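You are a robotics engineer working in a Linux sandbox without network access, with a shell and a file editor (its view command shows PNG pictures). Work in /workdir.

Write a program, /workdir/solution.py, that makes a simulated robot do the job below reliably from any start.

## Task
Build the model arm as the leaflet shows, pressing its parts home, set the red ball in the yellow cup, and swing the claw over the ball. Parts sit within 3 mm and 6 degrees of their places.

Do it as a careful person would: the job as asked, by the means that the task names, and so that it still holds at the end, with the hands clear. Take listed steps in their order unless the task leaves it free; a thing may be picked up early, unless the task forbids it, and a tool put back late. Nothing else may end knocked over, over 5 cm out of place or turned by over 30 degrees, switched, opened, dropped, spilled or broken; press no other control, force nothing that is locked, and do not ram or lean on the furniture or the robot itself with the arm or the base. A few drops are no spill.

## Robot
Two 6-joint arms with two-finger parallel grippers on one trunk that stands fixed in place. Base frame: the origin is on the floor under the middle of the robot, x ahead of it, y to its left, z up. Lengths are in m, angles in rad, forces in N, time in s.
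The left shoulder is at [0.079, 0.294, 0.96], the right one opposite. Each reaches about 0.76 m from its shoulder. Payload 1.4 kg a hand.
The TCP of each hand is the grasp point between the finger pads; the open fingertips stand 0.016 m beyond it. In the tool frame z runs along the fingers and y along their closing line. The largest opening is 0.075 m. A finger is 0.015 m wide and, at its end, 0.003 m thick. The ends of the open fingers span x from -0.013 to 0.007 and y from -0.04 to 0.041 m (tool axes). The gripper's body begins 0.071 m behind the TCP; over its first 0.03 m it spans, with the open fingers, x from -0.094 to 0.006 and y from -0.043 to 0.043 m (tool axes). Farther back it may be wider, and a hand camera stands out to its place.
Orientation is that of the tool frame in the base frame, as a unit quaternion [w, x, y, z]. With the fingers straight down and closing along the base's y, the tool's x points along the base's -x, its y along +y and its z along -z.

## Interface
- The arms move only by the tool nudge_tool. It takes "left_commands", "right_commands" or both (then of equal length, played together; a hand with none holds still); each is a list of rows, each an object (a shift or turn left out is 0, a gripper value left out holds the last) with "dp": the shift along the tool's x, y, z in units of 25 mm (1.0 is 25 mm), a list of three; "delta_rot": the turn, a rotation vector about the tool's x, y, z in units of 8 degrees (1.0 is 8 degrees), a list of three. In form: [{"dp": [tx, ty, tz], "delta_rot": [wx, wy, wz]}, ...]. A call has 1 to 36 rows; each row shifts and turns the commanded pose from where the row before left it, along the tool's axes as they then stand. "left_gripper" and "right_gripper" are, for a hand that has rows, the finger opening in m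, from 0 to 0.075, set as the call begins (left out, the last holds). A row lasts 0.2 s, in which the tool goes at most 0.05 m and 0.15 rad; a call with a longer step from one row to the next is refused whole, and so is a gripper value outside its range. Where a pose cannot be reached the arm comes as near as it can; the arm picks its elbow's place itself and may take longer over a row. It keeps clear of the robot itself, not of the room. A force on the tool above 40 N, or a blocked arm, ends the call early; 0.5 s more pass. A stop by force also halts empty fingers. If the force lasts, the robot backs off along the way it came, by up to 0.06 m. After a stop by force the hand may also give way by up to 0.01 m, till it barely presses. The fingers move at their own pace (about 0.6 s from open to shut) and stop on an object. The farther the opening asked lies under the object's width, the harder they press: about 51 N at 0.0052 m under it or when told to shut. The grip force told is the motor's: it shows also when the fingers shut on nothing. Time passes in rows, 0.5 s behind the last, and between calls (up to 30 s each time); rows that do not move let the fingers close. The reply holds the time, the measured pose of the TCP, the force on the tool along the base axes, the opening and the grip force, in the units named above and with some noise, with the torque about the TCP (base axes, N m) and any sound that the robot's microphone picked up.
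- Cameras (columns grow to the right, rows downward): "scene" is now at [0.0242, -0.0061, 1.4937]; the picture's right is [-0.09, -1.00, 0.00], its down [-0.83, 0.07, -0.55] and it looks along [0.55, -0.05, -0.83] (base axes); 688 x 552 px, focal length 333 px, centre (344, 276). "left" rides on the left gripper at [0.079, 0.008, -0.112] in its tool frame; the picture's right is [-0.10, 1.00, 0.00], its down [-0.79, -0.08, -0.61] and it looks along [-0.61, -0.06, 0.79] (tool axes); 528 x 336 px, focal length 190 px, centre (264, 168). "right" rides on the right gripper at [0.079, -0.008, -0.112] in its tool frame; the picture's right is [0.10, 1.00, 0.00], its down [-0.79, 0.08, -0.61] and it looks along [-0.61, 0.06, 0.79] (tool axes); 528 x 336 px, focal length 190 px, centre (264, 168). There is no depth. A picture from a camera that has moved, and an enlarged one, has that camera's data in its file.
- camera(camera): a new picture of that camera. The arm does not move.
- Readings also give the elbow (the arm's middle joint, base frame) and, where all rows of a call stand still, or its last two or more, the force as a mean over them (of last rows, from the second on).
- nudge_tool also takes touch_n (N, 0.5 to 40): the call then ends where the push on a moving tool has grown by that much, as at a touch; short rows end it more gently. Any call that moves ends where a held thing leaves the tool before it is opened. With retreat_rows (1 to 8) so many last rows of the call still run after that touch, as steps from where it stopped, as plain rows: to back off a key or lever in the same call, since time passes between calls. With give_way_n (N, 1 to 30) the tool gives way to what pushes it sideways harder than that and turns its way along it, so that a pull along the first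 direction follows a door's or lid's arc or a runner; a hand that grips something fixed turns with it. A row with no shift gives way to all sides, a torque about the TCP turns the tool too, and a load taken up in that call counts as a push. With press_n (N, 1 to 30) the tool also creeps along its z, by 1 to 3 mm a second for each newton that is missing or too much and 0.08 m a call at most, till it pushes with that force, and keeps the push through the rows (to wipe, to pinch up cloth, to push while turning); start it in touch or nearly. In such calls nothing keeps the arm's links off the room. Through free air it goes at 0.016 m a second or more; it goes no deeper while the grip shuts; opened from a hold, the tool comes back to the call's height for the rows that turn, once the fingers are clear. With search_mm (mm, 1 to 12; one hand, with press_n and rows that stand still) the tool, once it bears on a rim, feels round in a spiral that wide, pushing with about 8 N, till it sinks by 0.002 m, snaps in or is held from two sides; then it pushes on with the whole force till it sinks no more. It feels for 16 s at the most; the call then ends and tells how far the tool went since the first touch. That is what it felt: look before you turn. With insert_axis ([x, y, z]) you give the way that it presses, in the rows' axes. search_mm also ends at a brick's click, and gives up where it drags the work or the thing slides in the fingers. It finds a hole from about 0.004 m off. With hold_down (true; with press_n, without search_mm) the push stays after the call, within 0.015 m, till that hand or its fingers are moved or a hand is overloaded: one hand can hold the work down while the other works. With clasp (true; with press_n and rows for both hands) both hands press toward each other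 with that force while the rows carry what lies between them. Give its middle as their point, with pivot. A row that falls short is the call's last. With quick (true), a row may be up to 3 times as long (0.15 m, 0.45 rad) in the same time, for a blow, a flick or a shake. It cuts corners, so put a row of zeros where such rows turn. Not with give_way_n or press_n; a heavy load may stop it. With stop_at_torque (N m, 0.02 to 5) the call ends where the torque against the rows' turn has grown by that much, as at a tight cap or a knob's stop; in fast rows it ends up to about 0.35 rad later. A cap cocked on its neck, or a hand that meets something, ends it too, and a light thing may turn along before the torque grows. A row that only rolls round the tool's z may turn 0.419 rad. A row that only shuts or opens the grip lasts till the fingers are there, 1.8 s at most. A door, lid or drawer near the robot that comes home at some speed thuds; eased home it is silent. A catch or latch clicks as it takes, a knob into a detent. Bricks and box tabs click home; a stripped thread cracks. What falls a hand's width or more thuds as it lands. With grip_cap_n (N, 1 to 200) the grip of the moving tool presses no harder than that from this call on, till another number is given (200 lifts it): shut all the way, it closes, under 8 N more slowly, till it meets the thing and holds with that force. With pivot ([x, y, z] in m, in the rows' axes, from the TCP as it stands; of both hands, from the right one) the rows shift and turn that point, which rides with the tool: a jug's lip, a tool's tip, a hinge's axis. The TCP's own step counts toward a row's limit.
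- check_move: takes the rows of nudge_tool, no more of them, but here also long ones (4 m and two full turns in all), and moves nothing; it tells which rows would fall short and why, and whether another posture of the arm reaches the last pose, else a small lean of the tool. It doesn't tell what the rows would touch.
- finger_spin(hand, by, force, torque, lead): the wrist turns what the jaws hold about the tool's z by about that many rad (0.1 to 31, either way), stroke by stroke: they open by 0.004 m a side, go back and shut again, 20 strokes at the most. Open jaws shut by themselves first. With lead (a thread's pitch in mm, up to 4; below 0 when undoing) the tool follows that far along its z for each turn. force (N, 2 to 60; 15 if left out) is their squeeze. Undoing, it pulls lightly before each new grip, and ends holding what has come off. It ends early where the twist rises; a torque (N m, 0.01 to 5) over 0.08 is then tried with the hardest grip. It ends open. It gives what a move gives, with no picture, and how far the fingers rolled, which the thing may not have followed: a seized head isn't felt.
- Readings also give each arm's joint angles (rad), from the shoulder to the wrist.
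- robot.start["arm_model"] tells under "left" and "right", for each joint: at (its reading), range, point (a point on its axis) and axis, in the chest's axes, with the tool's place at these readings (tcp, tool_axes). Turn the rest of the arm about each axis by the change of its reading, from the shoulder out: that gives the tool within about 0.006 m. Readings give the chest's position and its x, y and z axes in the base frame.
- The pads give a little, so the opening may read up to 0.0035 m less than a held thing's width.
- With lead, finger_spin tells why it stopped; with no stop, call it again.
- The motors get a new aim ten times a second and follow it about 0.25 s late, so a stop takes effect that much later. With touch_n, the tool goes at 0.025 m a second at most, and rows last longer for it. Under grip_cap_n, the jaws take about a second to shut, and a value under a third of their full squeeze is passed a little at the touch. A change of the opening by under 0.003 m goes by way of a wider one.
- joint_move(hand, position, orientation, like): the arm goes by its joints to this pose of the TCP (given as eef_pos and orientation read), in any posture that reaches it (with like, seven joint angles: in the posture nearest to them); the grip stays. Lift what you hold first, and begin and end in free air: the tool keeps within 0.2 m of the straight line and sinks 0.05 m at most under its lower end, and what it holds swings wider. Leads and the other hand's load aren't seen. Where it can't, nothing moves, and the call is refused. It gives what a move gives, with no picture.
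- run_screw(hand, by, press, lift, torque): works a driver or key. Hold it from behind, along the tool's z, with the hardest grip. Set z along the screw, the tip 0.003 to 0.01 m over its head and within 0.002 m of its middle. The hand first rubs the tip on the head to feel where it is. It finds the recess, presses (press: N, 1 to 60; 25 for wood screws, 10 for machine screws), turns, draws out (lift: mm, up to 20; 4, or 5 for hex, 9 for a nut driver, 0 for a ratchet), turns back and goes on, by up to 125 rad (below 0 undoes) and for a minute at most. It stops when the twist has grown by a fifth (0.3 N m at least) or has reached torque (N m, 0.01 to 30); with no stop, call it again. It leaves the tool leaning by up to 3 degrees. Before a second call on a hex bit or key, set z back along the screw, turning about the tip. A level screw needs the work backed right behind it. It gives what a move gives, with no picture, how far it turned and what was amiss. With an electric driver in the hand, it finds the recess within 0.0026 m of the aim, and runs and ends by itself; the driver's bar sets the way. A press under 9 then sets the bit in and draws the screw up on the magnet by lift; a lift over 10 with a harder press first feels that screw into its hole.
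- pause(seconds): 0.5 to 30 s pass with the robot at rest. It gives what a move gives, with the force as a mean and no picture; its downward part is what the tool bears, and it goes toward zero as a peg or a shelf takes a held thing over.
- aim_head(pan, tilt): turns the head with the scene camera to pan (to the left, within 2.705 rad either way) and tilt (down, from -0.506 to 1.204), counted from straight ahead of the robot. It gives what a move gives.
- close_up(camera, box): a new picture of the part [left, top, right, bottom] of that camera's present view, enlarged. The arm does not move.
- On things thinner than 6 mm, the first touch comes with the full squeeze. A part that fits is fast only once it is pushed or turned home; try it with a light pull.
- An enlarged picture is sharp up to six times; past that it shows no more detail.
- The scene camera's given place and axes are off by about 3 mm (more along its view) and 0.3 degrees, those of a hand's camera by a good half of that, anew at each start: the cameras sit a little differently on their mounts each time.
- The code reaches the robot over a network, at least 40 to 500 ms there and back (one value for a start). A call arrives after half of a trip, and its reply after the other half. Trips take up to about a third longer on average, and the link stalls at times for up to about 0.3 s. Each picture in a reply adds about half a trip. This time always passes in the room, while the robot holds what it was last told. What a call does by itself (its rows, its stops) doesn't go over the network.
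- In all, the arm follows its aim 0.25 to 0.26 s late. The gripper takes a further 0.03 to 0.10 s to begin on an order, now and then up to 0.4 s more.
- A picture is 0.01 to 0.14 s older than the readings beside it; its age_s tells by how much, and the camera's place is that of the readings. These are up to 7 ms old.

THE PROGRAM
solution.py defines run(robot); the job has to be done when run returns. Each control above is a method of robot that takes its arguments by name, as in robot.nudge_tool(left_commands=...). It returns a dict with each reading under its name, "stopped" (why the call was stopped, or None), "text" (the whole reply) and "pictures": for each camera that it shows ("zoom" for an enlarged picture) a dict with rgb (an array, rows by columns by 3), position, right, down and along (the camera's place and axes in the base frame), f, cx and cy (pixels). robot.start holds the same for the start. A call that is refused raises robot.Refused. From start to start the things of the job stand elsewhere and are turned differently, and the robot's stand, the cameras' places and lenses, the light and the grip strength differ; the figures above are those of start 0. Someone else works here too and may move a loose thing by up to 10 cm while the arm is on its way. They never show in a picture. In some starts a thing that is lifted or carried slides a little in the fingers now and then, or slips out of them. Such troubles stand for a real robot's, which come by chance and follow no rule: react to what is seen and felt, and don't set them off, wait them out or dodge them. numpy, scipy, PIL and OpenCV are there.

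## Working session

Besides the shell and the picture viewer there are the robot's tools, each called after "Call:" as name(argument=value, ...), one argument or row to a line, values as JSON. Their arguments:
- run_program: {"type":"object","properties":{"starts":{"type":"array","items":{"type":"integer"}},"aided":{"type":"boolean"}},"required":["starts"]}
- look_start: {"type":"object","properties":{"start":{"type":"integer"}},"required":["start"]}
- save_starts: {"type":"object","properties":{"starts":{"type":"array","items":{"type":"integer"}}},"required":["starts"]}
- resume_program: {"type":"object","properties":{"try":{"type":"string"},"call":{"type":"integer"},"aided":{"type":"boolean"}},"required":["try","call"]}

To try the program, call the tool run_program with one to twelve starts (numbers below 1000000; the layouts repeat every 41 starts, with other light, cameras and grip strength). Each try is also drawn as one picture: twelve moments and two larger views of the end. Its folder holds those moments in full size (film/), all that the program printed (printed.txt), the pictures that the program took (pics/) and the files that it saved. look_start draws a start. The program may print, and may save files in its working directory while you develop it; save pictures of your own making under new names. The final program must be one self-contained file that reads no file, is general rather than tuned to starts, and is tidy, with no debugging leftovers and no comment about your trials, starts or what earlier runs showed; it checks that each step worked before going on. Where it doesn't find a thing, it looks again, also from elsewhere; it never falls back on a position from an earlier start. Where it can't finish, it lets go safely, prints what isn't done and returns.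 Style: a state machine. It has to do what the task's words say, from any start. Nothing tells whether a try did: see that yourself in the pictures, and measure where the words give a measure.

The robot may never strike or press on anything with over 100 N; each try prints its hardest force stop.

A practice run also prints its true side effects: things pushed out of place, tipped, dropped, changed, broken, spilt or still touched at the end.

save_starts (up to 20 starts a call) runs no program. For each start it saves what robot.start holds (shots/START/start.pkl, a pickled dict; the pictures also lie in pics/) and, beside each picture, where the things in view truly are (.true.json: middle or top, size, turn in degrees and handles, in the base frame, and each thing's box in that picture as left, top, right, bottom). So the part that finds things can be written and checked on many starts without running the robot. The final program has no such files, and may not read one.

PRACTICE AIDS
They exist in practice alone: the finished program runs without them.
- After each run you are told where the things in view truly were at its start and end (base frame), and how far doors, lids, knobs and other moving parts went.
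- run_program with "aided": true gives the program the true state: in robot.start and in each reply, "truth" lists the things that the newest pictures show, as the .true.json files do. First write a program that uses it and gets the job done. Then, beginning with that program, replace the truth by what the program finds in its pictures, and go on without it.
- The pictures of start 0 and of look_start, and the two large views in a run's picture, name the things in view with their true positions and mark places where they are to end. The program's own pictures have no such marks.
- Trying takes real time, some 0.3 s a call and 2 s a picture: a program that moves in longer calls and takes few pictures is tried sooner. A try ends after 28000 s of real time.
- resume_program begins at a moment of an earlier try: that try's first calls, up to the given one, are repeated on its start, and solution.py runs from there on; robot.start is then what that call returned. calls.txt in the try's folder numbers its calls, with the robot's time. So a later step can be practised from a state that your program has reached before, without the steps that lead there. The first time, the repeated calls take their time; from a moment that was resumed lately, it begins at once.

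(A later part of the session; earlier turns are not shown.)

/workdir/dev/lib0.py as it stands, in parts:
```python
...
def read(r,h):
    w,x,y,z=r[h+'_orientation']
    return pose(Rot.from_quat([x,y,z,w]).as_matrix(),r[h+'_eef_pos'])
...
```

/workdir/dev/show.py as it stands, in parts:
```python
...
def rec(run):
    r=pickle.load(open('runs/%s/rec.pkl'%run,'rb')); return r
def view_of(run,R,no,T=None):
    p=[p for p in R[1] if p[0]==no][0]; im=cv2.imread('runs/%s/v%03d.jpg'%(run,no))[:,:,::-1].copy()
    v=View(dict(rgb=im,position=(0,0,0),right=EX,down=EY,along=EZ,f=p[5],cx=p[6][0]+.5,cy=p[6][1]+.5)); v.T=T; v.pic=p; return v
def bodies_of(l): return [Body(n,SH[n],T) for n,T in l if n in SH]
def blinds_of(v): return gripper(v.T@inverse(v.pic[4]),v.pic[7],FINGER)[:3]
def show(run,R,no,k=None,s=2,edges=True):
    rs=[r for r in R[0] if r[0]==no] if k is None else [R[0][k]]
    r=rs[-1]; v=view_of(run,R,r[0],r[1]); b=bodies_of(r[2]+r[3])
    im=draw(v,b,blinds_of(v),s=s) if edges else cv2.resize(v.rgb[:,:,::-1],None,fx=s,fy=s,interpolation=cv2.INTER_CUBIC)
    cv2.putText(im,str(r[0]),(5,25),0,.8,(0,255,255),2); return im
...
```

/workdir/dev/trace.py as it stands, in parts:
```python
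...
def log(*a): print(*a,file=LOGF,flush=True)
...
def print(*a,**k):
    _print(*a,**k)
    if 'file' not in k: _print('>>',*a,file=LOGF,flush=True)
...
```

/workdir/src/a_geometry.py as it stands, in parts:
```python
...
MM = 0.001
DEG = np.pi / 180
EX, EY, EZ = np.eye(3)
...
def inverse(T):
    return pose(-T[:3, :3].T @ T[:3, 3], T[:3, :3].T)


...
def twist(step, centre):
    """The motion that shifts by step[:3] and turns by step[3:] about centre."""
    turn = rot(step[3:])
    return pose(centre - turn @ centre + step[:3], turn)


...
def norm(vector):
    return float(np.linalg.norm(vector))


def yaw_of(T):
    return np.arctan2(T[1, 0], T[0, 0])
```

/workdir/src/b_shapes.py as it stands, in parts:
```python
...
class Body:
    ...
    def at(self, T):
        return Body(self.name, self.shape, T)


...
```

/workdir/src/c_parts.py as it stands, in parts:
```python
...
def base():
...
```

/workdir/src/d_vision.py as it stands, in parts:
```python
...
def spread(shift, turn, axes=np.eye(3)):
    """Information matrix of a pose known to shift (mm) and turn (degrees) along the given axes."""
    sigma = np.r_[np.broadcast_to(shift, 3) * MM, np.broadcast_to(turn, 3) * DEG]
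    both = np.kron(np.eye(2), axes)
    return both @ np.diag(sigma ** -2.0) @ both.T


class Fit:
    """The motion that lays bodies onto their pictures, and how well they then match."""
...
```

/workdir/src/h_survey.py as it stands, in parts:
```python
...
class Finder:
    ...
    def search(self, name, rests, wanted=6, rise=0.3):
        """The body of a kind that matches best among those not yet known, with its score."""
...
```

```bash
cd /workdir; awk '/call 225 MOUNT/,/call 336 STAGE/' runs/028_start40/log.txt | grep -v "line_up" | cut -c1-170 | head -75
```

```text
== 385 call 225 MOUNT boom L(467,-163,135)t44/g38 c0.1 route 0.1
   393 l travel<hover<fit_part n33 at [ 460.3 -155.3  942. ] miss [1.1 -4.4 2.4 | -0.4 -0.3 0.9] w19.7 F [-1.9, 2.5, -1.6] 
     fit#55/291 find_load boom [-0.3 0.3 0.1 | 0.4 -0.1 0.3] m0.77 n160
     fit#55/292 find_load boom [2.1 -1.6 -0.4 | 0.0 -0.1 -0.1] m0.80 n141
     fit#55/293 find_load boom [-2.4 1.7 0.6 | 0.1 -0.1 0.0] m0.80 n159
     fit#55/294 find_self 5 [2.3 -2.2 0.2 | -0.5 -0.3 0.3] m0.93 n359
     fit#55/295 find_model 3 [0.0 0.0 0.0 | -0.0 0.0 4.4] m0.34 n113
     fit#55/296 find_seat strut [1.3 -0.0 0.9 | 0.2 -0.2 -0.5] m0.69 n106
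    seat: part is off [-6.2 5.0 48.5 | 0.6 1.3 -5.0] swing 59.4 grip [1.3 -0.1 -0.4 | -0.4 -0.3 -0.3]
   396 l go<align<fit_part n8 at [ 465.2 -155.9  905.8] miss [-0.9 -3.6 3.4 | -0.7 -0.7 0.1] w19.7 F [-1.3, 2.2, -2.2] 
     fit#56/297 find_load boom [0.0 0.3 0.8 | -0.1 -0.8 0.5] m0.71 n154
     fit#56/298 find_load boom [2.4 -1.4 -0.5 | 0.0 -0.0 0.0] m0.69 n156
     fit#56/299 find_load boom [-2.5 1.5 0.6 | 0.0 -0.0 -0.0] m0.68 n159
     fit#56/300 find_self 5 [-0.6 -0.4 0.4 | -0.0 0.1 -0.2] m0.89 n251
     fit#56/301 find_model 3 [0.0 0.0 -0.0 | -0.0 0.0 1.6] m0.42 n22
     fit#56/302 find_seat strut [0.5 0.1 -0.1 | 0.0 -0.0 -0.2] m0.43 n22
    seat: part is off [1.9 2.8 12.8 | -0.2 -0.6 -1.3] swing 61.0 grip [1.1 -0.3 -1.0 | -0.3 0.7 -0.5]
     fit#57/303 find_load boom [-0.1 0.2 0.2 | 0.3 -0.1 0.3] m0.68 n159
     fit#57/304 find_load boom [2.6 -1.4 0.2 | -0.3 -0.8 0.1] m0.68 n157
     fit#57/305 find_load boom [-2.4 1.5 1.2 | -0.3 -0.8 0.1] m0.68 n156
     fit#57/306 find_self 7 [0.9 0.6 0.5 | -0.1 0.1 -0.1] m0.87 n212
     fit#57/307 find_seat strut [0.2 0.0 -0.0 | 0.0 -0.0 -0.0] m0.71 n17
    seat: part is off [-1.1 -0.8 11.7 | -1.5 1.1 -0.4] swing 61.0 grip [1.2 -0.1 -0.4 | -0.3 -0.1 -0.3]
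     fit#58/308 find_load boom [0.1 0.2 0.8 | -0.1 -0.8 0.4] m0.70 n156
     fit#58/309 find_load boom [2.5 -1.4 -0.5 | 0.0 -0.0 -0.0] m0.67 n157
     fit#58/310 find_load boom [-2.5 1.5 0.6 | 0.0 -0.0 0.1] m0.67 n158
     fit#58/311 find_self 7 [0.8 0.3 0.3 | -0.0 -0.1 0.1] m0.84 n181
     fit#58/312 find_seat strut [0.1 0.0 -0.0 | 0.0 -0.0 -0.0] m0.61 n17
    seat: part is off [-0.2 -0.6 12.9 | -2.0 0.4 -0.2] swing 61.0 grip [1.0 -0.2 -1.0 | -0.3 0.7 -0.4]
   407 l lean<find_pegs<fit_part n2 at [ 463.3 -158.6  902.9]  w19.7 F [-5.5, 6.5, 0.2] 
      lean 1.0 N part-point [-0.7 -0.8 10.2]
   408 l lean<find_pegs<fit_part n2 at [ 463.5 -159.   902.3]  w19.7 F [-6.4, 7.9, 2.4] 
      lean 3.0 N part-point [-0.5 -1.2  9.7]
   412 l wiggle<find_pegs<fit_part n18 at [ 464.  -160.1  903.8]  w19.7 F [2.4, -3.7, 6.0] 
      wiggle 1.2 N part-point [ 0.2 -1.9 11.1]
   417 l wiggle<find_pegs<fit_part n18 at [ 464.3 -159.6  903.7]  w19.7 F [0.3, -1.4, 4.0] 
      wiggle 2.4 N part-point [ 0.5 -1.4 11.1]
   418 l relax<fit_part<mount n1 at [ 464.5 -158.5  904.1]  w19.7 F [-0.2, -1.0, 0.4] 
     fit#59/313 find_load boom [-0.0 0.2 0.3 | 0.3 -0.2 0.3] m0.69 n161
     fit#59/314 find_load boom [2.6 -1.4 0.0 | -0.2 -0.6 0.1] m0.69 n161
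     fit#59/315 find_load boom [-2.4 1.4 1.1 | -0.2 -0.7 0.1] m0.69 n159
     fit#59/316 find_self 5 [-0.1 0.0 0.1 | 0.0 0.0 0.0] m0.88 n224
     fit#59/317 find_model 3 [0.0 0.0 -0.0 | -0.0 0.0 0.2] m0.40 n19
     fit#59/318 find_seat strut [0.4 0.2 -0.1 | 0.0 -0.0 -0.1] m0.51 n19
    seat: part is off [0.5 -0.3 10.8 | -0.4 0.5 0.0] swing 61.2 grip [1.1 -0.2 -0.5 | -0.3 -0.1 -0.3]
   420 l go<fit_part<mount n5 at [ 462.6 -156.   906.7] miss [1.9 -2.6 2.6 | -0.7 -0.6 0.1] w19.7 F [4.3, -5.4, 0.6] 
     fit#60/319 find_load boom [-0.1 0.2 0.2 | 0.3 -0.1 0.2] m0.67 n161
     fit#60/320 find_load boom [2.5 -1.4 -0.6 | 0.1 -0.0 0.0] m0.68 n159
     fit#60/321 find_load boom [-2.5 1.4 0.6 | 0.1 -0.1 0.0] m0.68 n159
     fit#60/322 find_self 5 [0.2 -0.7 0.6 | -0.2 -0.1 -0.0] m0.88 n213
     fit#60/323 find_model 3 [0.0 0.0 -0.0 | -0.0 0.0 1.0] m0.46 n18
     fit#60/324 find_seat strut [0.3 0.2 -0.0 | 0.0 -0.0 -0.1] m0.54 n18
    seat: part is off [-2.2 2.7 12.7 | 0.4 1.3 -1.1] swing 62.3 grip [1.2 -0.1 -0.4 | -0.3 -0.1 -0.2]
     fit#61/325 find_load boom [0.1 0.3 0.7 | -0.0 -0.7 0.5] m0.69 n154
     fit#61/326 find_load boom [2.5 -1.4 -0.4 | 0.0 -0.1 0.0] m0.70 n155
     fit#61/327 find_load boom [-2.5 1.4 0.7 | 0.0 -0.1 0.0] m0.71 n155
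     fit#61/328 find_self 7 [-0.3 0.1 -0.8 | 0.1 0.1 -0.0] m0.81 n163
     fit#61/329 find_seat strut [-0.1 -0.0 0.0 | 0.0 -0.0 -0.0] m0.55 n17
    seat: part is off [1.0 -0.7 16.2 | -0.8 -0.0 -0.8] swing 62.3 grip [1.0 -0.3 -0.9 | -0.3 0.5 -0.5]
   426 l lean<find_pegs<fit_part n2 at [ 464.4 -158.4  903. ]  w19.7 F [-6.0, 7.5, 0.5] 
      lean 1.0 N part-point [ 0.2 -0.6 10.2]
   427 l lean<find_pegs<fit_part n2 at [ 464.2 -159.2  903.2]  w19.7 F [-2.8, 1.7, 5.1] 
      lean 3.0 N part-point [ 0.  -1.4 10.4]
   431 l wiggle<find_pegs<fit_part n18 at [ 464.9 -159.   903.7]  w19.7 F [1.3, -3.9, 5.4] 
      wiggle 1.2 N part-point [ 0.9 -1.1 11. ]
   435 l wiggle<find_pegs<fit_part n18 at [ 466.5 -159.3  903.9]  w19.7 F [2.9, -5.5, 6.6] 
      wiggle 2.4 N part-point [ 2.6 -1.3 11.2]
   436 l relax<fit_part<mount n1 at [ 466.6 -158.4  904.2]  w19.7 F [-3.2, 3.2, -1.2] 
     fit#62/330 find_load boom [0.1 0.3 0.8 | -0.1 -0.8 0.4] m0.72 n159
     fit#62/331 find_load boom [2.5 -1.3 -0.5 | 0.1 -0.0 0.1] m0.74 n153
     fit#62/332 find_load boom [-2.6 1.4 0.6 | 0.1 -0.0 0.1] m0.73 n154
     fit#62/333 find_self 7 [0.5 0.7 0.0 | 0.0 0.0 0.1] m0.84 n210
     fit#62/334 find_seat strut [0.5 0.4 -0.1 | 0.0 -0.0 -0.1] m0.36 n19
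    seat: part is off [2.3 -1.2 11.5 | -0.7 -0.2 0.2] swing 62.3 grip [1.0 -0.3 -1.0 | -0.3 0.6 -0.4]
   438 l go<fit_part<mount n3 at [ 465.7 -158.6  905.6] miss [0.5 -0.5 3.0 | -0.1 0.1 -0.0] w19.7 F [0.7, -0.4, -0.8] 
```

```bash
cd /workdir; C=2 S=1.2 python3 dev/show.py 028_start40 /294 /296 /302 55r 2>&1 | tail -3; grep -n "swing" runs/028_start40/log.txt | sed 's/.*swing/swing/;s/grip.*//' | tr '\n' ' ' | cut -c1-900
```

```text
swing 55.1 swing 55.2  swing 55.2  swing 55.2  swing 55.6  swing 55.4  swing 55.3  swing 55.3  swing 55.2  swing 55.1  swing 55.0  swing 55.1  swing 54.9  swing 54.7  swing 55.2  swing 54.9  swing 54.9  swing 54.7  swing 54.9  swing 55.5  swing 55.4  swing 55.0  swing 55.4  swing 55.1  swing 55.0  swing 54.9  swing 55.2  swing 59.4  swing 61.0  swing 61.0  swing 61.0  swing 61.2  swing 62.3  swing 62.3  swing 62.3  swing 62.3  swing 62.3  swing 62.3  swing 62.3  swing 62.3  swing 62.3  swing 62.3  swing 62.3  swing 62.3  swing 62.3  swing 62.3  swing 62.3  swing 62.3  swing 62.3  swing 62.3  swing 54.7 swing 55.4  swing 56.1  swing 56.4  swing 55.7  swing 56.2  swing 56.0  swing 55.7  swing 55.7  swing 55.8  swing 55.6  swing 55.7  swing 55.5  swing 55.5  swing 55.5  swing 55.5  swing 54.3  swing 54.9  swing 55.0  swing 55.5  swing 55.5  swing 55.5  swing 55.5  swing 55.5  swing n13 at [
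```

View /tmp/m.png

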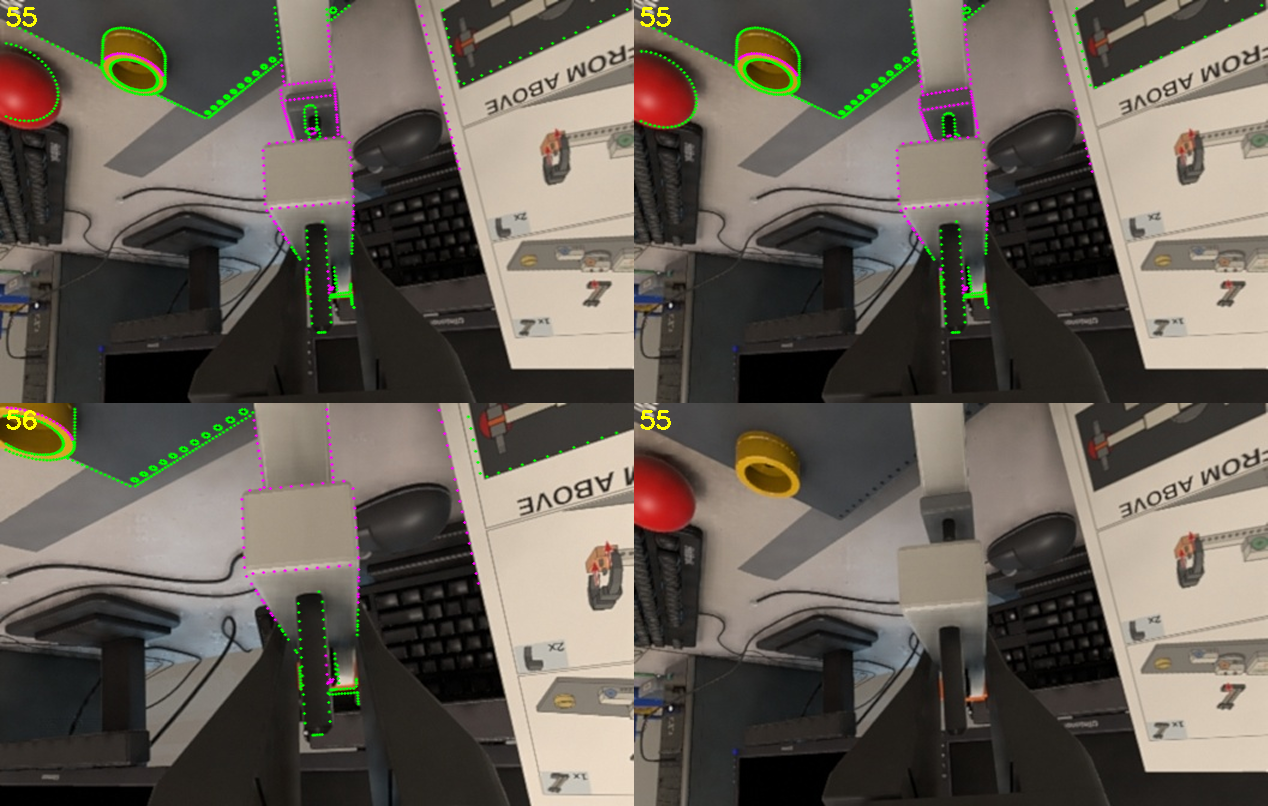

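```bash
cd /workdir; export OMP_NUM_THREADS=1 OPENBLAS_NUM_THREADS=1; cat > /tmp/t_tower.py <<'E'
import sys,re; runs=sys.argv[1:]; sys.argv=['x']
exec(open('dev/show.py').read().split("if __name__")[0])
for run in runs:
    R=rec(run); state='?'; swung=False
    for l in open('runs/%s/log.txt'%run):
        if l.startswith('== '): state=' '.join(l.split()[4:6]); swung=swung or 'SWING' in l
        m=re.search(r'fit#(\d+)/(\d+) find_model (\d+|turntable) .* m([\d.]+) n(\d+)',l)
        if not m or state.startswith('SWING'): continue
        no,T,bs,os_,step=R[0][int(m[2])]; v=view_of(run,R,no,T)
        tower=bodies_of(bs); axis=tower[0].T[:3,3]; back=twist(np.r_[0,0,0,-step[3:]],axis); tower=[b.at(back@b.T) for b in tower]
        others=bodies_of(os_)+blinds_of(v); base=[b for b in others if b.name=='base'][0]
        sw=yaw_of(inverse(base.T)@tower[0].T)/DEG
        f=Fit([v],tower,others,axis+EZ*.08,spread(1.2,(.2,.2,1.5)),(24,12,7,4,3))
        s=''
        if f.match<.3 and f.count>150:
            t=max((Fit([v],tower,others,axis,spread(.01,(.01,.01,20)),(24,12,7,4,3),np.r_[0,0,0,EZ*a*DEG]) for a in(-4,4,-8,8,-13,13,-19,19)),key=lambda f:f.match); s='search %.1f m%.2f n%d'%(t.step[5]/DEG,t.match,t.count)
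        print(run[4:],'#%d'%no,state,'k%d'%len(tower),'sw %.1f'%sw,'old %.1f m%s n%s'%(step[5]/DEG,m[4],m[5]),'new %.1f shift %.1f m%.2f'%(f.step[5]/DEG,norm(f.step[:3])/MM,f.match),s,'S' if swung else '',flush=True)
E
(python3 /tmp/t_tower.py $(cd runs; ls -d 028_start*) > /tmp/t1.txt 2>&1 &  python3 /tmp/t_tower.py $(cd runs; ls -d 024_start*) > /tmp/t2.txt 2>&1; wait); cat /tmp/t1.txt /tmp/t2.txt > /tmp/t.txt; wc -l /tmp/t.txt; python3 - <<'E'
import re,numpy as np
rows=[]
for l in open('/tmp/t.txt'):
    m=re.search(r' k(\d+) sw (\S+) old (\S+) m(\S+) n(\d+) new (\S+) shift (\S+) m(\S+)',l)
    if not m: print(l[:200]); continue
    k,sw,o,mo,n,nw,sh,mn=map(float,m.groups()); rows.append((k,sw,o,mo,n,nw,sh,mn))
    if abs(o-nw)>1.6 or sh>3 or (mn>.3)!=(mo>.3) or 'search' in l: print(l.rstrip())
r=np.array(rows)
for k in range(1,10):
    s=r[(r[:,0]==k)]
    if len(s): print(k,len(s),'rms old %.2f new %.2f'%(np.sqrt((s[:,2]**2).mean()),np.sqrt((s[:,5]**2).mean())),'match %.2f %.2f shift %.1f'%(s[:,3].mean(),s[:,7].mean(),s[:,6].mean()))
E
```

```text
963 /tmp/t.txt
start27 #28 MOUNT blue k1 sw 55.2 old 3.4 m1.00 n40 new 0.2 shift 0.2 m1.00
start27 #31 MOUNT blue k1 sw 60.7 old 2.0 m1.00 n33 new 0.0 shift 0.1 m1.00
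start27 #102 MOUNT green k6 sw 54.9 old -0.5 m0.30 n737 new 0.2 shift 2.3 m0.81
start30 #86 MOUNT boom k3 sw 53.7 old -1.7 m1.00 n19 new -0.0 shift 0.3 m1.00
start30 #96 INSPECT k5 sw 55.0 old 1.8 m0.44 n373 new -0.2 shift 1.3 m0.81
start30 #157 MOUNT ball k9 sw 20.0 old 0.5 m0.23 n302 new 0.7 shift 1.9 m0.29 search 10.2 m0.54 n241 S
start31 #46 MOUNT boom k3 sw 55.8 old 1.2 m0.49 n78 new -1.3 shift 0.9 m0.88
start31 #47 MOUNT boom k3 sw 57.0 old 0.8 m0.37 n38 new -1.0 shift 0.7 m0.84
start31 #49 MOUNT boom k3 sw 56.7 old -0.0 m0.54 n77 new -1.7 shift 0.7 m0.90
start31 #51 MOUNT boom k3 sw 56.4 old 1.6 m0.41 n41 new -1.3 shift 1.0 m0.91
start31 #53 MOUNT boom k3 sw 55.9 old 1.5 m0.44 n57 new -1.0 shift 0.9 m0.88
start32 #141 INSPECT k9 sw 21.8 old 1.7 m0.70 n15 new 0.1 shift 0.7 m0.27  S
start33 #20 MOUNT blue k1 sw 55.6 old 1.9 m1.00 n45 new 0.1 shift 0.1 m1.00
start34 #20 MOUNT blue k1 sw 56.0 old 2.0 m1.00 n39 new 0.1 shift 0.1 m1.00
start34 #21 INSPECT k1 sw 57.9 old -2.2 m1.00 n56 new 0.1 shift 0.2 m0.97
start34 #58 MOUNT boom k3 sw 54.6 old 2.2 m0.43 n45 new 0.1 shift 0.7 m0.97
start34 #60 MOUNT boom k3 sw 55.4 old 0.3 m0.15 n24 new -0.7 shift 0.9 m0.96
start34 #61 MOUNT boom k3 sw 55.4 old 2.0 m0.42 n41 new -0.6 shift 0.9 m0.98
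start34 #62 MOUNT boom k3 sw 57.4 old 1.6 m0.19 n23 new -0.5 shift 0.9 m0.90
start34 #64 MOUNT boom k3 sw 56.4 old -0.9 m0.20 n23 new -1.1 shift 0.8 m0.89
start34 #65 MOUNT boom k3 sw 56.4 old 2.8 m0.46 n22 new -0.3 shift 0.8 m0.99
start34 #66 MOUNT boom k3 sw 59.2 old -1.3 m0.21 n33 new -1.2 shift 1.1 m0.61
start34 #68 MOUNT boom k3 sw 57.3 old -0.6 m0.30 n26 new -0.9 shift 0.6 m0.90
start34 #69 MOUNT boom k3 sw 57.3 old 0.3 m0.32 n35 new -1.9 shift 1.0 m0.82
start34 #70 MOUNT boom k3 sw 57.5 old -0.7 m0.15 n23 new -0.4 shift 1.0 m0.79
start34 #73 MOUNT boom k3 sw 54.6 old 2.3 m0.45 n42 new 0.0 shift 0.7 m0.96
start34 #74 MOUNT boom k3 sw 56.9 old 1.5 m0.39 n24 new -0.6 shift 0.7 m0.86
start34 #75 MOUNT boom k3 sw 58.4 old -0.3 m0.18 n22 new -2.1 shift 0.8 m0.82
start34 #82 MOUNT weight k4 sw 56.9 old -0.8 m0.50 n869 new 1.2 shift 1.7 m0.73
start34 #83 INSPECT k5 sw 56.1 old -1.1 m0.46 n903 new 1.8 shift 1.5 m0.70
start34 #91 INSPECT k6 sw 55.3 old 0.3 m0.54 n442 new 2.2 shift 1.7 m0.72
start34 #161 INSPECT k9 sw 14.4 old 4.3 m0.50 n117 new 0.2 shift 0.6 m0.54  S
start36 #57 MOUNT boom k3 sw 54.3 old 3.1 m0.67 n50 new 0.5 shift 0.8 m0.90
start36 #58 MOUNT boom k3 sw 57.4 old -0.7 m0.22 n25 new -0.8 shift 0.8 m0.77
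start36 #59 MOUNT boom k3 sw 57.4 old 0.0 m0.13 n21 new -0.5 shift 0.8 m0.89
start36 #83 MOUNT green k6 sw 56.2 old -0.6 m0.26 n723 new 0.4 shift 2.3 m0.75
start36 #120 MOUNT jaw k8 sw 54.7 old 1.2 m0.52 n851 new 0.7 shift 3.2 m0.85
start36 #121 MOUNT jaw k8 sw 55.9 old 0.7 m0.38 n600 new -0.6 shift 3.3 m0.82
start36 #122 MOUNT jaw k8 sw 56.6 old 0.3 m0.32 n497 new -1.2 shift 3.6 m0.78
start36 #123 MOUNT jaw k8 sw 56.9 old 0.1 m0.35 n573 new -1.6 shift 3.8 m0.82
start36 #124 MOUNT jaw k8 sw 57.0 old -0.1 m0.33 n539 new -1.6 shift 3.9 m0.78
start36 #125 MOUNT jaw k8 sw 56.9 old 1.8 m0.29 n531 new 0.1 shift 3.8 m0.82
start36 #126 MOUNT jaw k8 sw 56.9 old 1.7 m0.31 n479 new 0.1 shift 3.8 m0.81
start36 #127 MOUNT jaw k8 sw 58.5 old -0.0 m0.33 n462 new -1.5 shift 4.1 m0.81
start36 #128 MOUNT jaw k8 sw 58.5 old -0.3 m0.35 n594 new -1.5 shift 3.5 m0.81
start36 #129 MOUNT jaw k8 sw 58.2 old 0.1 m0.34 n519 new -1.3 shift 3.8 m0.82
start36 #130 MOUNT jaw k8 sw 58.3 old 0.2 m0.33 n506 new -1.4 shift 4.0 m0.83
start36 #131 MOUNT jaw k8 sw 58.5 old -0.3 m0.34 n547 new -1.5 shift 3.2 m0.81
start36 #132 MOUNT jaw k8 sw 58.2 old 0.2 m0.33 n518 new -1.1 shift 3.9 m0.81
start36 #133 MOUNT jaw k8 sw 58.3 old 0.1 m0.33 n540 new -1.4 shift 3.7 m0.82
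start36 #134 MOUNT jaw k8 sw 58.4 old -0.2 m0.34 n579 new -1.6 shift 3.6 m0.81
start36 #135 MOUNT jaw k8 sw 58.2 old 0.1 m0.35 n489 new -1.3 shift 4.3 m0.80
start36 #136 MOUNT jaw k8 sw 58.3 old 0.2 m0.30 n554 new -1.5 shift 3.9 m0.79
start36 #137 MOUNT jaw k8 sw 58.5 old 0.0 m0.33 n533 new -1.5 shift 4.0 m0.79
start36 #138 MOUNT jaw k8 sw 58.5 old -0.1 m0.33 n565 new -1.6 shift 3.9 m0.83
start36 #139 MOUNT jaw k8 sw 58.4 old -0.2 m0.35 n603 new -1.6 shift 3.5 m0.82
start36 #140 MOUNT jaw k8 sw 58.2 old 0.2 m0.33 n511 new -1.2 shift 3.9 m0.80
start36 #141 MOUNT jaw k8 sw 58.4 old 0.0 m0.31 n511 new -1.6 shift 4.5 m0.80
start36 #142 MOUNT jaw k8 sw 58.4 old 0.1 m0.35 n568 new -1.5 shift 3.7 m0.82
start36 #143 MOUNT jaw k8 sw 58.5 old -0.3 m0.37 n606 new -1.6 shift 3.8 m0.84
start36 #144 MOUNT jaw k8 sw 58.3 old -0.1 m0.37 n601 new -1.4 shift 3.5 m0.83
start36 #145 MOUNT jaw k8 sw 58.1 old 0.1 m0.37 n598 new -1.3 shift 3.7 m0.83
start36 #146 MOUNT jaw k8 sw 56.3 old 1.0 m0.54 n860 new 0.6 shift 3.6 m0.85
start36 #147 MOUNT jaw k8 sw 57.3 old 1.1 m0.38 n614 new -0.4 shift 3.5 m0.83
start36 #148 MOUNT jaw k8 sw 58.4 old -0.3 m0.40 n501 new -1.5 shift 3.7 m0.81
start36 #149 MOUNT jaw k8 sw 58.1 old 0.3 m0.37 n576 new -1.1 shift 3.9 m0.83
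start36 #150 MOUNT jaw k8 sw 58.4 old 0.0 m0.33 n556 new -1.4 shift 4.0 m0.83
start36 #151 MOUNT jaw k8 sw 58.4 old -0.3 m0.35 n616 new -1.7 shift 3.1 m0.85
start36 #152 MOUNT jaw k8 sw 58.1 old -0.0 m0.34 n519 new -1.4 shift 3.9 m0.81
start36 #153 MOUNT jaw k8 sw 58.0 old -0.0 m0.36 n539 new -1.3 shift 3.8 m0.82
start36 #154 MOUNT jaw k8 sw 58.0 old -0.2 m0.41 n560 new -1.3 shift 3.8 m0.83
start36 #155 MOUNT jaw k8 sw 57.8 old 0.5 m0.34 n455 new -1.0 shift 3.8 m0.80
start36 #156 MOUNT jaw k8 sw 58.3 old -0.2 m0.39 n453 new -1.5 shift 3.8 m0.82
start36 #157 MOUNT jaw k8 sw 58.0 old 0.1 m0.37 n538 new -1.2 shift 3.9 m0.81
start36 #158 MOUNT jaw k8 sw 58.1 old 0.3 m0.33 n510 new -1.2 shift 4.1 m0.80
start36 #159 MOUNT jaw k8 sw 58.4 old -0.0 m0.34 n538 new -1.5 shift 3.8 m0.80
start36 #160 INSPECT k9 sw 58.4 old -0.5 m0.49 n886 new -1.4 shift 3.6 m0.79
start37 #112 MOUNT jaw k8 sw 56.5 old 0.3 m0.33 n517 new -1.3 shift 3.6 m0.83
start37 #114 MOUNT jaw k8 sw 56.5 old 0.3 m0.33 n516 new -1.2 shift 3.4 m0.85
start37 #115 MOUNT jaw k8 sw 56.8 old -0.1 m0.33 n545 new -1.6 shift 3.5 m0.83
start37 #116 MOUNT jaw k8 sw 56.7 old 0.3 m0.33 n523 new -1.5 shift 3.3 m0.82
start37 #117 MOUNT jaw k8 sw 57.0 old -0.1 m0.31 n485 new -1.8 shift 3.4 m0.79
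start37 #118 MOUNT jaw k8 sw 56.9 old -0.5 m0.36 n559 new -1.8 shift 3.1 m0.84
start37 #119 MOUNT jaw k8 sw 56.5 old 0.3 m0.29 n478 new -1.3 shift 3.6 m0.79
start37 #120 MOUNT jaw k8 sw 56.5 old 0.2 m0.35 n533 new -1.3 shift 3.3 m0.82
start37 #121 MOUNT jaw k8 sw 56.7 old -0.1 m0.34 n529 new -1.4 shift 3.2 m0.85
start37 #122 MOUNT jaw k8 sw 56.6 old 0.1 m0.33 n495 new -1.3 shift 3.3 m0.82
start38 #6 MOUNT cup k1 sw 55.0 old 2.0 m0.79 n58 new 0.1 shift 0.1 m0.83
start38 #160 INSPECT k9 sw 18.2 old 1.4 m0.16 n126 new 1.2 shift 1.4 m0.58  S
start39 #60 MOUNT boom k3 sw 54.6 old 3.0 m0.45 n116 new 0.5 shift 1.7 m0.83
start39 #61 MOUNT boom k3 sw 54.4 old 2.9 m0.48 n129 new 0.6 shift 1.6 m0.77
start39 #128 MOUNT jaw k8 sw 42.7 old 0.2 m0.29 n469 new -1.5 shift 3.9 m0.81  S
start39 #129 MOUNT jaw k8 sw 42.7 old -0.1 m0.34 n543 new -1.6 shift 3.9 m0.81  S
start40 #55 MOUNT boom k3 sw 55.0 old 4.4 m0.34 n113 new 0.6 shift 1.9 m0.79
start40 #56 MOUNT boom k3 sw 59.4 old 1.6 m0.42 n22 new -0.3 shift 0.8 m0.67
start40 #77 MOUNT boom k3 sw 62.3 old 0.7 m0.30 n19 new -0.2 shift 0.3 m0.46
start40 #96 INSPECT k5 sw 56.0 old 1.6 m0.61 n285 new -0.4 shift 0.7 m0.87
start20 #146 MOUNT ball k9 sw 31.9 old 5.8 m0.79 n47 new 0.3 shift 0.1 m0.84  S
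start21 #153 INSPECT k9 sw 29.4 old 1.4 m0.29 n53 new 1.3 shift 0.4 m0.31  S
start22 #20 MOUNT blue k1 sw 55.8 old 2.1 m1.00 n43 new 0.0 shift 0.1 m1.00
start22 #137 MOUNT ball k9 sw 18.7 old 0.2 m0.17 n156 new -0.0 shift 1.7 m0.62  S
start22 #139 INSPECT k9 sw 18.7 old -0.4 m0.28 n153 new 0.1 shift 1.4 m0.65  S
start23 #136 MOUNT ball k9 sw 31.4 old 0.7 m0.26 n66 new 0.8 shift 0.6 m0.38  S
start25 #165 MOUNT jaw k8 sw 32.5 old 0.3 m0.27 n416 new -1.4 shift 3.0 m0.79  S
start25 #166 MOUNT jaw k8 sw 32.5 old 0.3 m0.24 n489 new -1.3 shift 2.7 m0.77  S
start25 #171 MOUNT jaw k8 sw 33.0 old 0.5 m0.30 n455 new -1.4 shift 3.7 m0.77  S
start25 #177 MOUNT ball k9 sw 33.8 old 0.1 m0.34 n42 new -0.3 shift 0.3 m0.28  S
start27 #69 MOUNT boom k3 sw 54.6 old 0.3 m0.04 n19 new -0.1 shift 0.8 m0.93
start27 #70 MOUNT boom k3 sw 54.6 old 2.1 m0.27 n19 new -0.0 shift 0.7 m0.89
start28 #66 MOUNT boom k3 sw 55.5 old -1.6 m0.54 n189 new 0.5 shift 1.5 m0.80
start29 #114 MOUNT jaw k8 sw 54.3 old 0.9 m0.33 n531 new -1.0 shift 3.0 m0.85
start29 #115 MOUNT jaw k8 sw 55.2 old -0.1 m0.32 n482 new -1.8 shift 3.8 m0.82
start29 #116 MOUNT jaw k8 sw 55.1 old 0.9 m0.36 n488 new -0.5 shift 3.1 m0.85
start29 #120 INSPECT k9 sw 55.9 old 0.7 m0.53 n824 new -0.7 shift 3.3 m0.83
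1 314 rms old 0.72 new 0.49 match 0.83 0.83 shift 0.3
2 103 rms old 0.31 new 0.28 match 0.87 0.88 shift 0.4
3 117 rms old 1.15 new 0.69 match 0.67 0.85 shift 0.6
4 74 rms old 0.34 new 0.37 match 0.71 0.80 shift 0.8
5 73 rms old 0.54 new 0.59 match 0.66 0.80 shift 0.9
6 71 rms old 0.39 new 0.54 match 0.62 0.80 shift 1.1
7 14 rms old 0.47 new 0.47 match 0.64 0.80 shift 1.0
8 112 rms old 0.53 new 1.12 match 0.45 0.82 shift 2.6
9 85 rms old 1.15 new 0.73 match 0.35 0.41 shift 0.6
```

```bash
cd /workdir; awk '/call 491 MOUNT/,/call 632 MOUNT/' runs/028_start36/log.txt | grep -v "line_up" | cut -c1-150 | grep -v "find_load" | head -48; k=$(grep "fit#122/.*find_seat" runs/028_start36/log.txt | sed 's/.*#122\///;s/ .*//'); k2=$(grep "fit#122/.*find_self" runs/028_start36/log.txt | head -1| sed 's/.*#122\///;s/ .*//'); C=2 S=1.3 python3 dev/show.py 028_start36 /$k2 /$k 122r 120
```

```text
== 926 call 491 MOUNT jaw R(609,-212,151)t38/g42 c0.4 route 0.4
   933 r travel<hover<fit_part n24 at [ 606.4 -217.4  966.8] miss [-0.8 -0.0 -1.1 | 1.1 0.9 -0.3] w23.3 F [-3.7, 0.7, -1.4] 
     fit#120/464 find_self 5 [1.0 1.5 -3.1 | 0.1 0.1 -0.0] m0.85 n308
     fit#120/465 find_model 8 [-0.0 0.0 0.0 | -0.0 -0.0 1.2] m0.52 n851
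     fit#120/466 find_seat boom [-0.2 -1.7 1.3 | 0.3 0.3 0.3] m0.87 n315
    seat: part is off [-2.3 -3.0 55.2 | -1.8 -1.3 -1.3] swing 55.9 grip [-0.0 0.1 -1.2 | -0.4 -0.0 0.3]
   936 r go<align<fit_part n8 at [ 608.4 -215.   928.5] miss [-0.1 -1.3 2.2 | 0.3 -0.3 0.1] w23.3 F [-5.4, -0.7, -2.2] 
     fit#121/468 find_self 5 [0.1 0.8 -1.5 | 0.1 0.1 -0.1] m0.88 n371
     fit#121/469 find_model 8 [-0.0 0.0 0.0 | -0.0 -0.0 0.7] m0.38 n600
     fit#121/470 find_seat boom [-1.0 -2.4 1.5 | 0.4 0.4 0.3] m0.83 n286
    seat: part is off [0.1 -0.1 15.0 | -0.2 -0.7 -0.5] swing 56.6 grip [0.0 0.1 -1.2 | -0.2 0.1 0.1]
     fit#122/472 find_self 5 [-0.1 1.3 -0.2 | 0.1 -0.0 0.2] m0.86 n326
     fit#122/473 find_model 8 [-0.0 0.0 0.0 | -0.0 -0.0 0.3] m0.32 n497
     fit#122/474 find_seat boom [-1.4 -2.8 1.8 | 0.5 0.5 0.3] m0.80 n261
    seat: part is off [1.1 -1.5 18.5 | -0.9 -1.1 -0.8] swing 56.9 grip [0.0 0.1 -1.2 | -0.3 0.1 0.1]
     fit#123/476 find_self 5 [-0.0 0.8 -0.3 | 0.0 0.0 0.0] m0.88 n364
     fit#123/477 find_model 8 [-0.0 -0.0 0.0 | -0.0 -0.0 0.1] m0.35 n573
     fit#123/478 find_seat boom [-1.4 -2.8 1.8 | 0.4 0.5 0.3] m0.82 n285
    seat: part is off [0.4 -0.6 14.8 | -0.7 -1.3 0.2] swing 57.0 grip [0.0 0.1 -1.2 | -0.3 0.1 0.1]
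     fit#124/480 find_self 5 [0.2 -0.0 -0.3 | -0.0 -0.0 0.0] m0.86 n343
     fit#124/481 find_model 8 [-0.0 0.0 0.0 | -0.0 -0.0 -0.1] m0.33 n539
     fit#124/482 find_seat boom [-1.4 -3.1 1.9 | 0.4 0.5 0.2] m0.83 n283
    seat: part is off [0.8 0.2 17.2 | -0.4 -1.2 -0.3] swing 56.9 grip [0.0 0.1 -1.2 | -0.3 0.1 0.2]
   956 r lean<find_pegs<fit_part n2 at [ 609.4 -214.4  926.6]  w23.3 F [-3.8, -0.2, 3.6] 
      lean 1.0 N part-point [ 1.1  1.4 11.3]
   957 r lean<find_pegs<fit_part n2 at [ 609.7 -213.6  926.4]  w23.3 F [-3.6, -0.5, 5.9] 
      lean 3.0 N part-point [ 1.4  2.1 11.1]
   962 r wiggle<find_pegs<fit_part n18 at [ 611.8 -212.2  927. ]  w23.3 F [4.2, -0.6, 6.1] 
      wiggle 1.2 N part-point [ 3.6  3.9 11.9]
   966 r wiggle<find_pegs<fit_part n18 at [ 612.4 -212.4  926.8]  w23.3 F [-1.3, 0.6, 3.5] 
      wiggle 2.4 N part-point [ 4.1  3.7 11.7]
   967 r relax<fit_part<mount n1 at [ 612.  -211.8  927.7]  w23.3 F [-5.7, 0.3, -1.7] 
     fit#125/484 find_self 5 [-0.0 0.6 -0.5 | 0.0 0.0 0.0] m0.90 n343
     fit#125/485 find_model 8 [-0.0 -0.0 0.0 | -0.0 -0.0 1.8] m0.29 n531
     fit#125/486 find_seat boom [0.4 -0.9 2.8 | 0.2 0.1 1.0] m0.82 n281
    seat: part is off [2.0 1.5 12.1 | 0.8 -0.7 -0.1] swing 56.9 grip [0.0 0.1 -1.3 | -0.4 0.1 0.2]
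   969 r go<fit_part<mount n3 at [ 614.2 -211.6  934.2] miss [-2.3 -0.7 -2.2 | -0.1 0.5 0.1] w23.3 F [4.1, -0.4, 2.1] 
     fit#126/488 find_self 5 [0.4 0.4 0.4 | 0.0 -0.1 -0.1] m0.89 n306
     fit#126/489 find_model 8 [-0.0 0.0 0.0 | -0.0 -0.0 1.7] m0.31 n479
     fit#126/490 find_seat boom [-1.3 -2.4 1.5 | 0.5 0.5 0.3] m0.80 n271
    seat: part is off [2.9 -0.4 19.1 | 0.6 -1.6 -1.1] swing 58.5 grip [-0.0 0.0 -1.3 | -0.3 0.1 0.1]
     fit#127/492 find_self 5 [-0.3 0.4 -0.4 | -0.0 0.1 0.1] m0.91 n295
     fit#127/493 find_model 8 [-0.0 0.0 0.0 | -0.0 -0.0 -0.0] m0.33 n462
     fit#127/494 find_seat boom [-1.2 -3.0 1.7 | 0.5 0.6 0.4] m0.80 n274
    seat: part is off [1.3 0.3 18.5 | 0.7 -1.6 -0.6] swing 58.5 grip [-0.0 -0.0 -1.2 | -0.2 0.1 0.2]
   974 r lean<find_pegs<fit_part n2 at [ 612.3 -212.5  926.7]  w23.3 F [-7.7, -0.6, 1.6] 
      lean 1.0 N part-point [ 0.8 -0.1 11.7]
   975 r lean<find_pegs<fit_part n2 at [ 612.5 -211.4  926.6]  w23.3 F [-2.4, -0.9, 5.1] 
```

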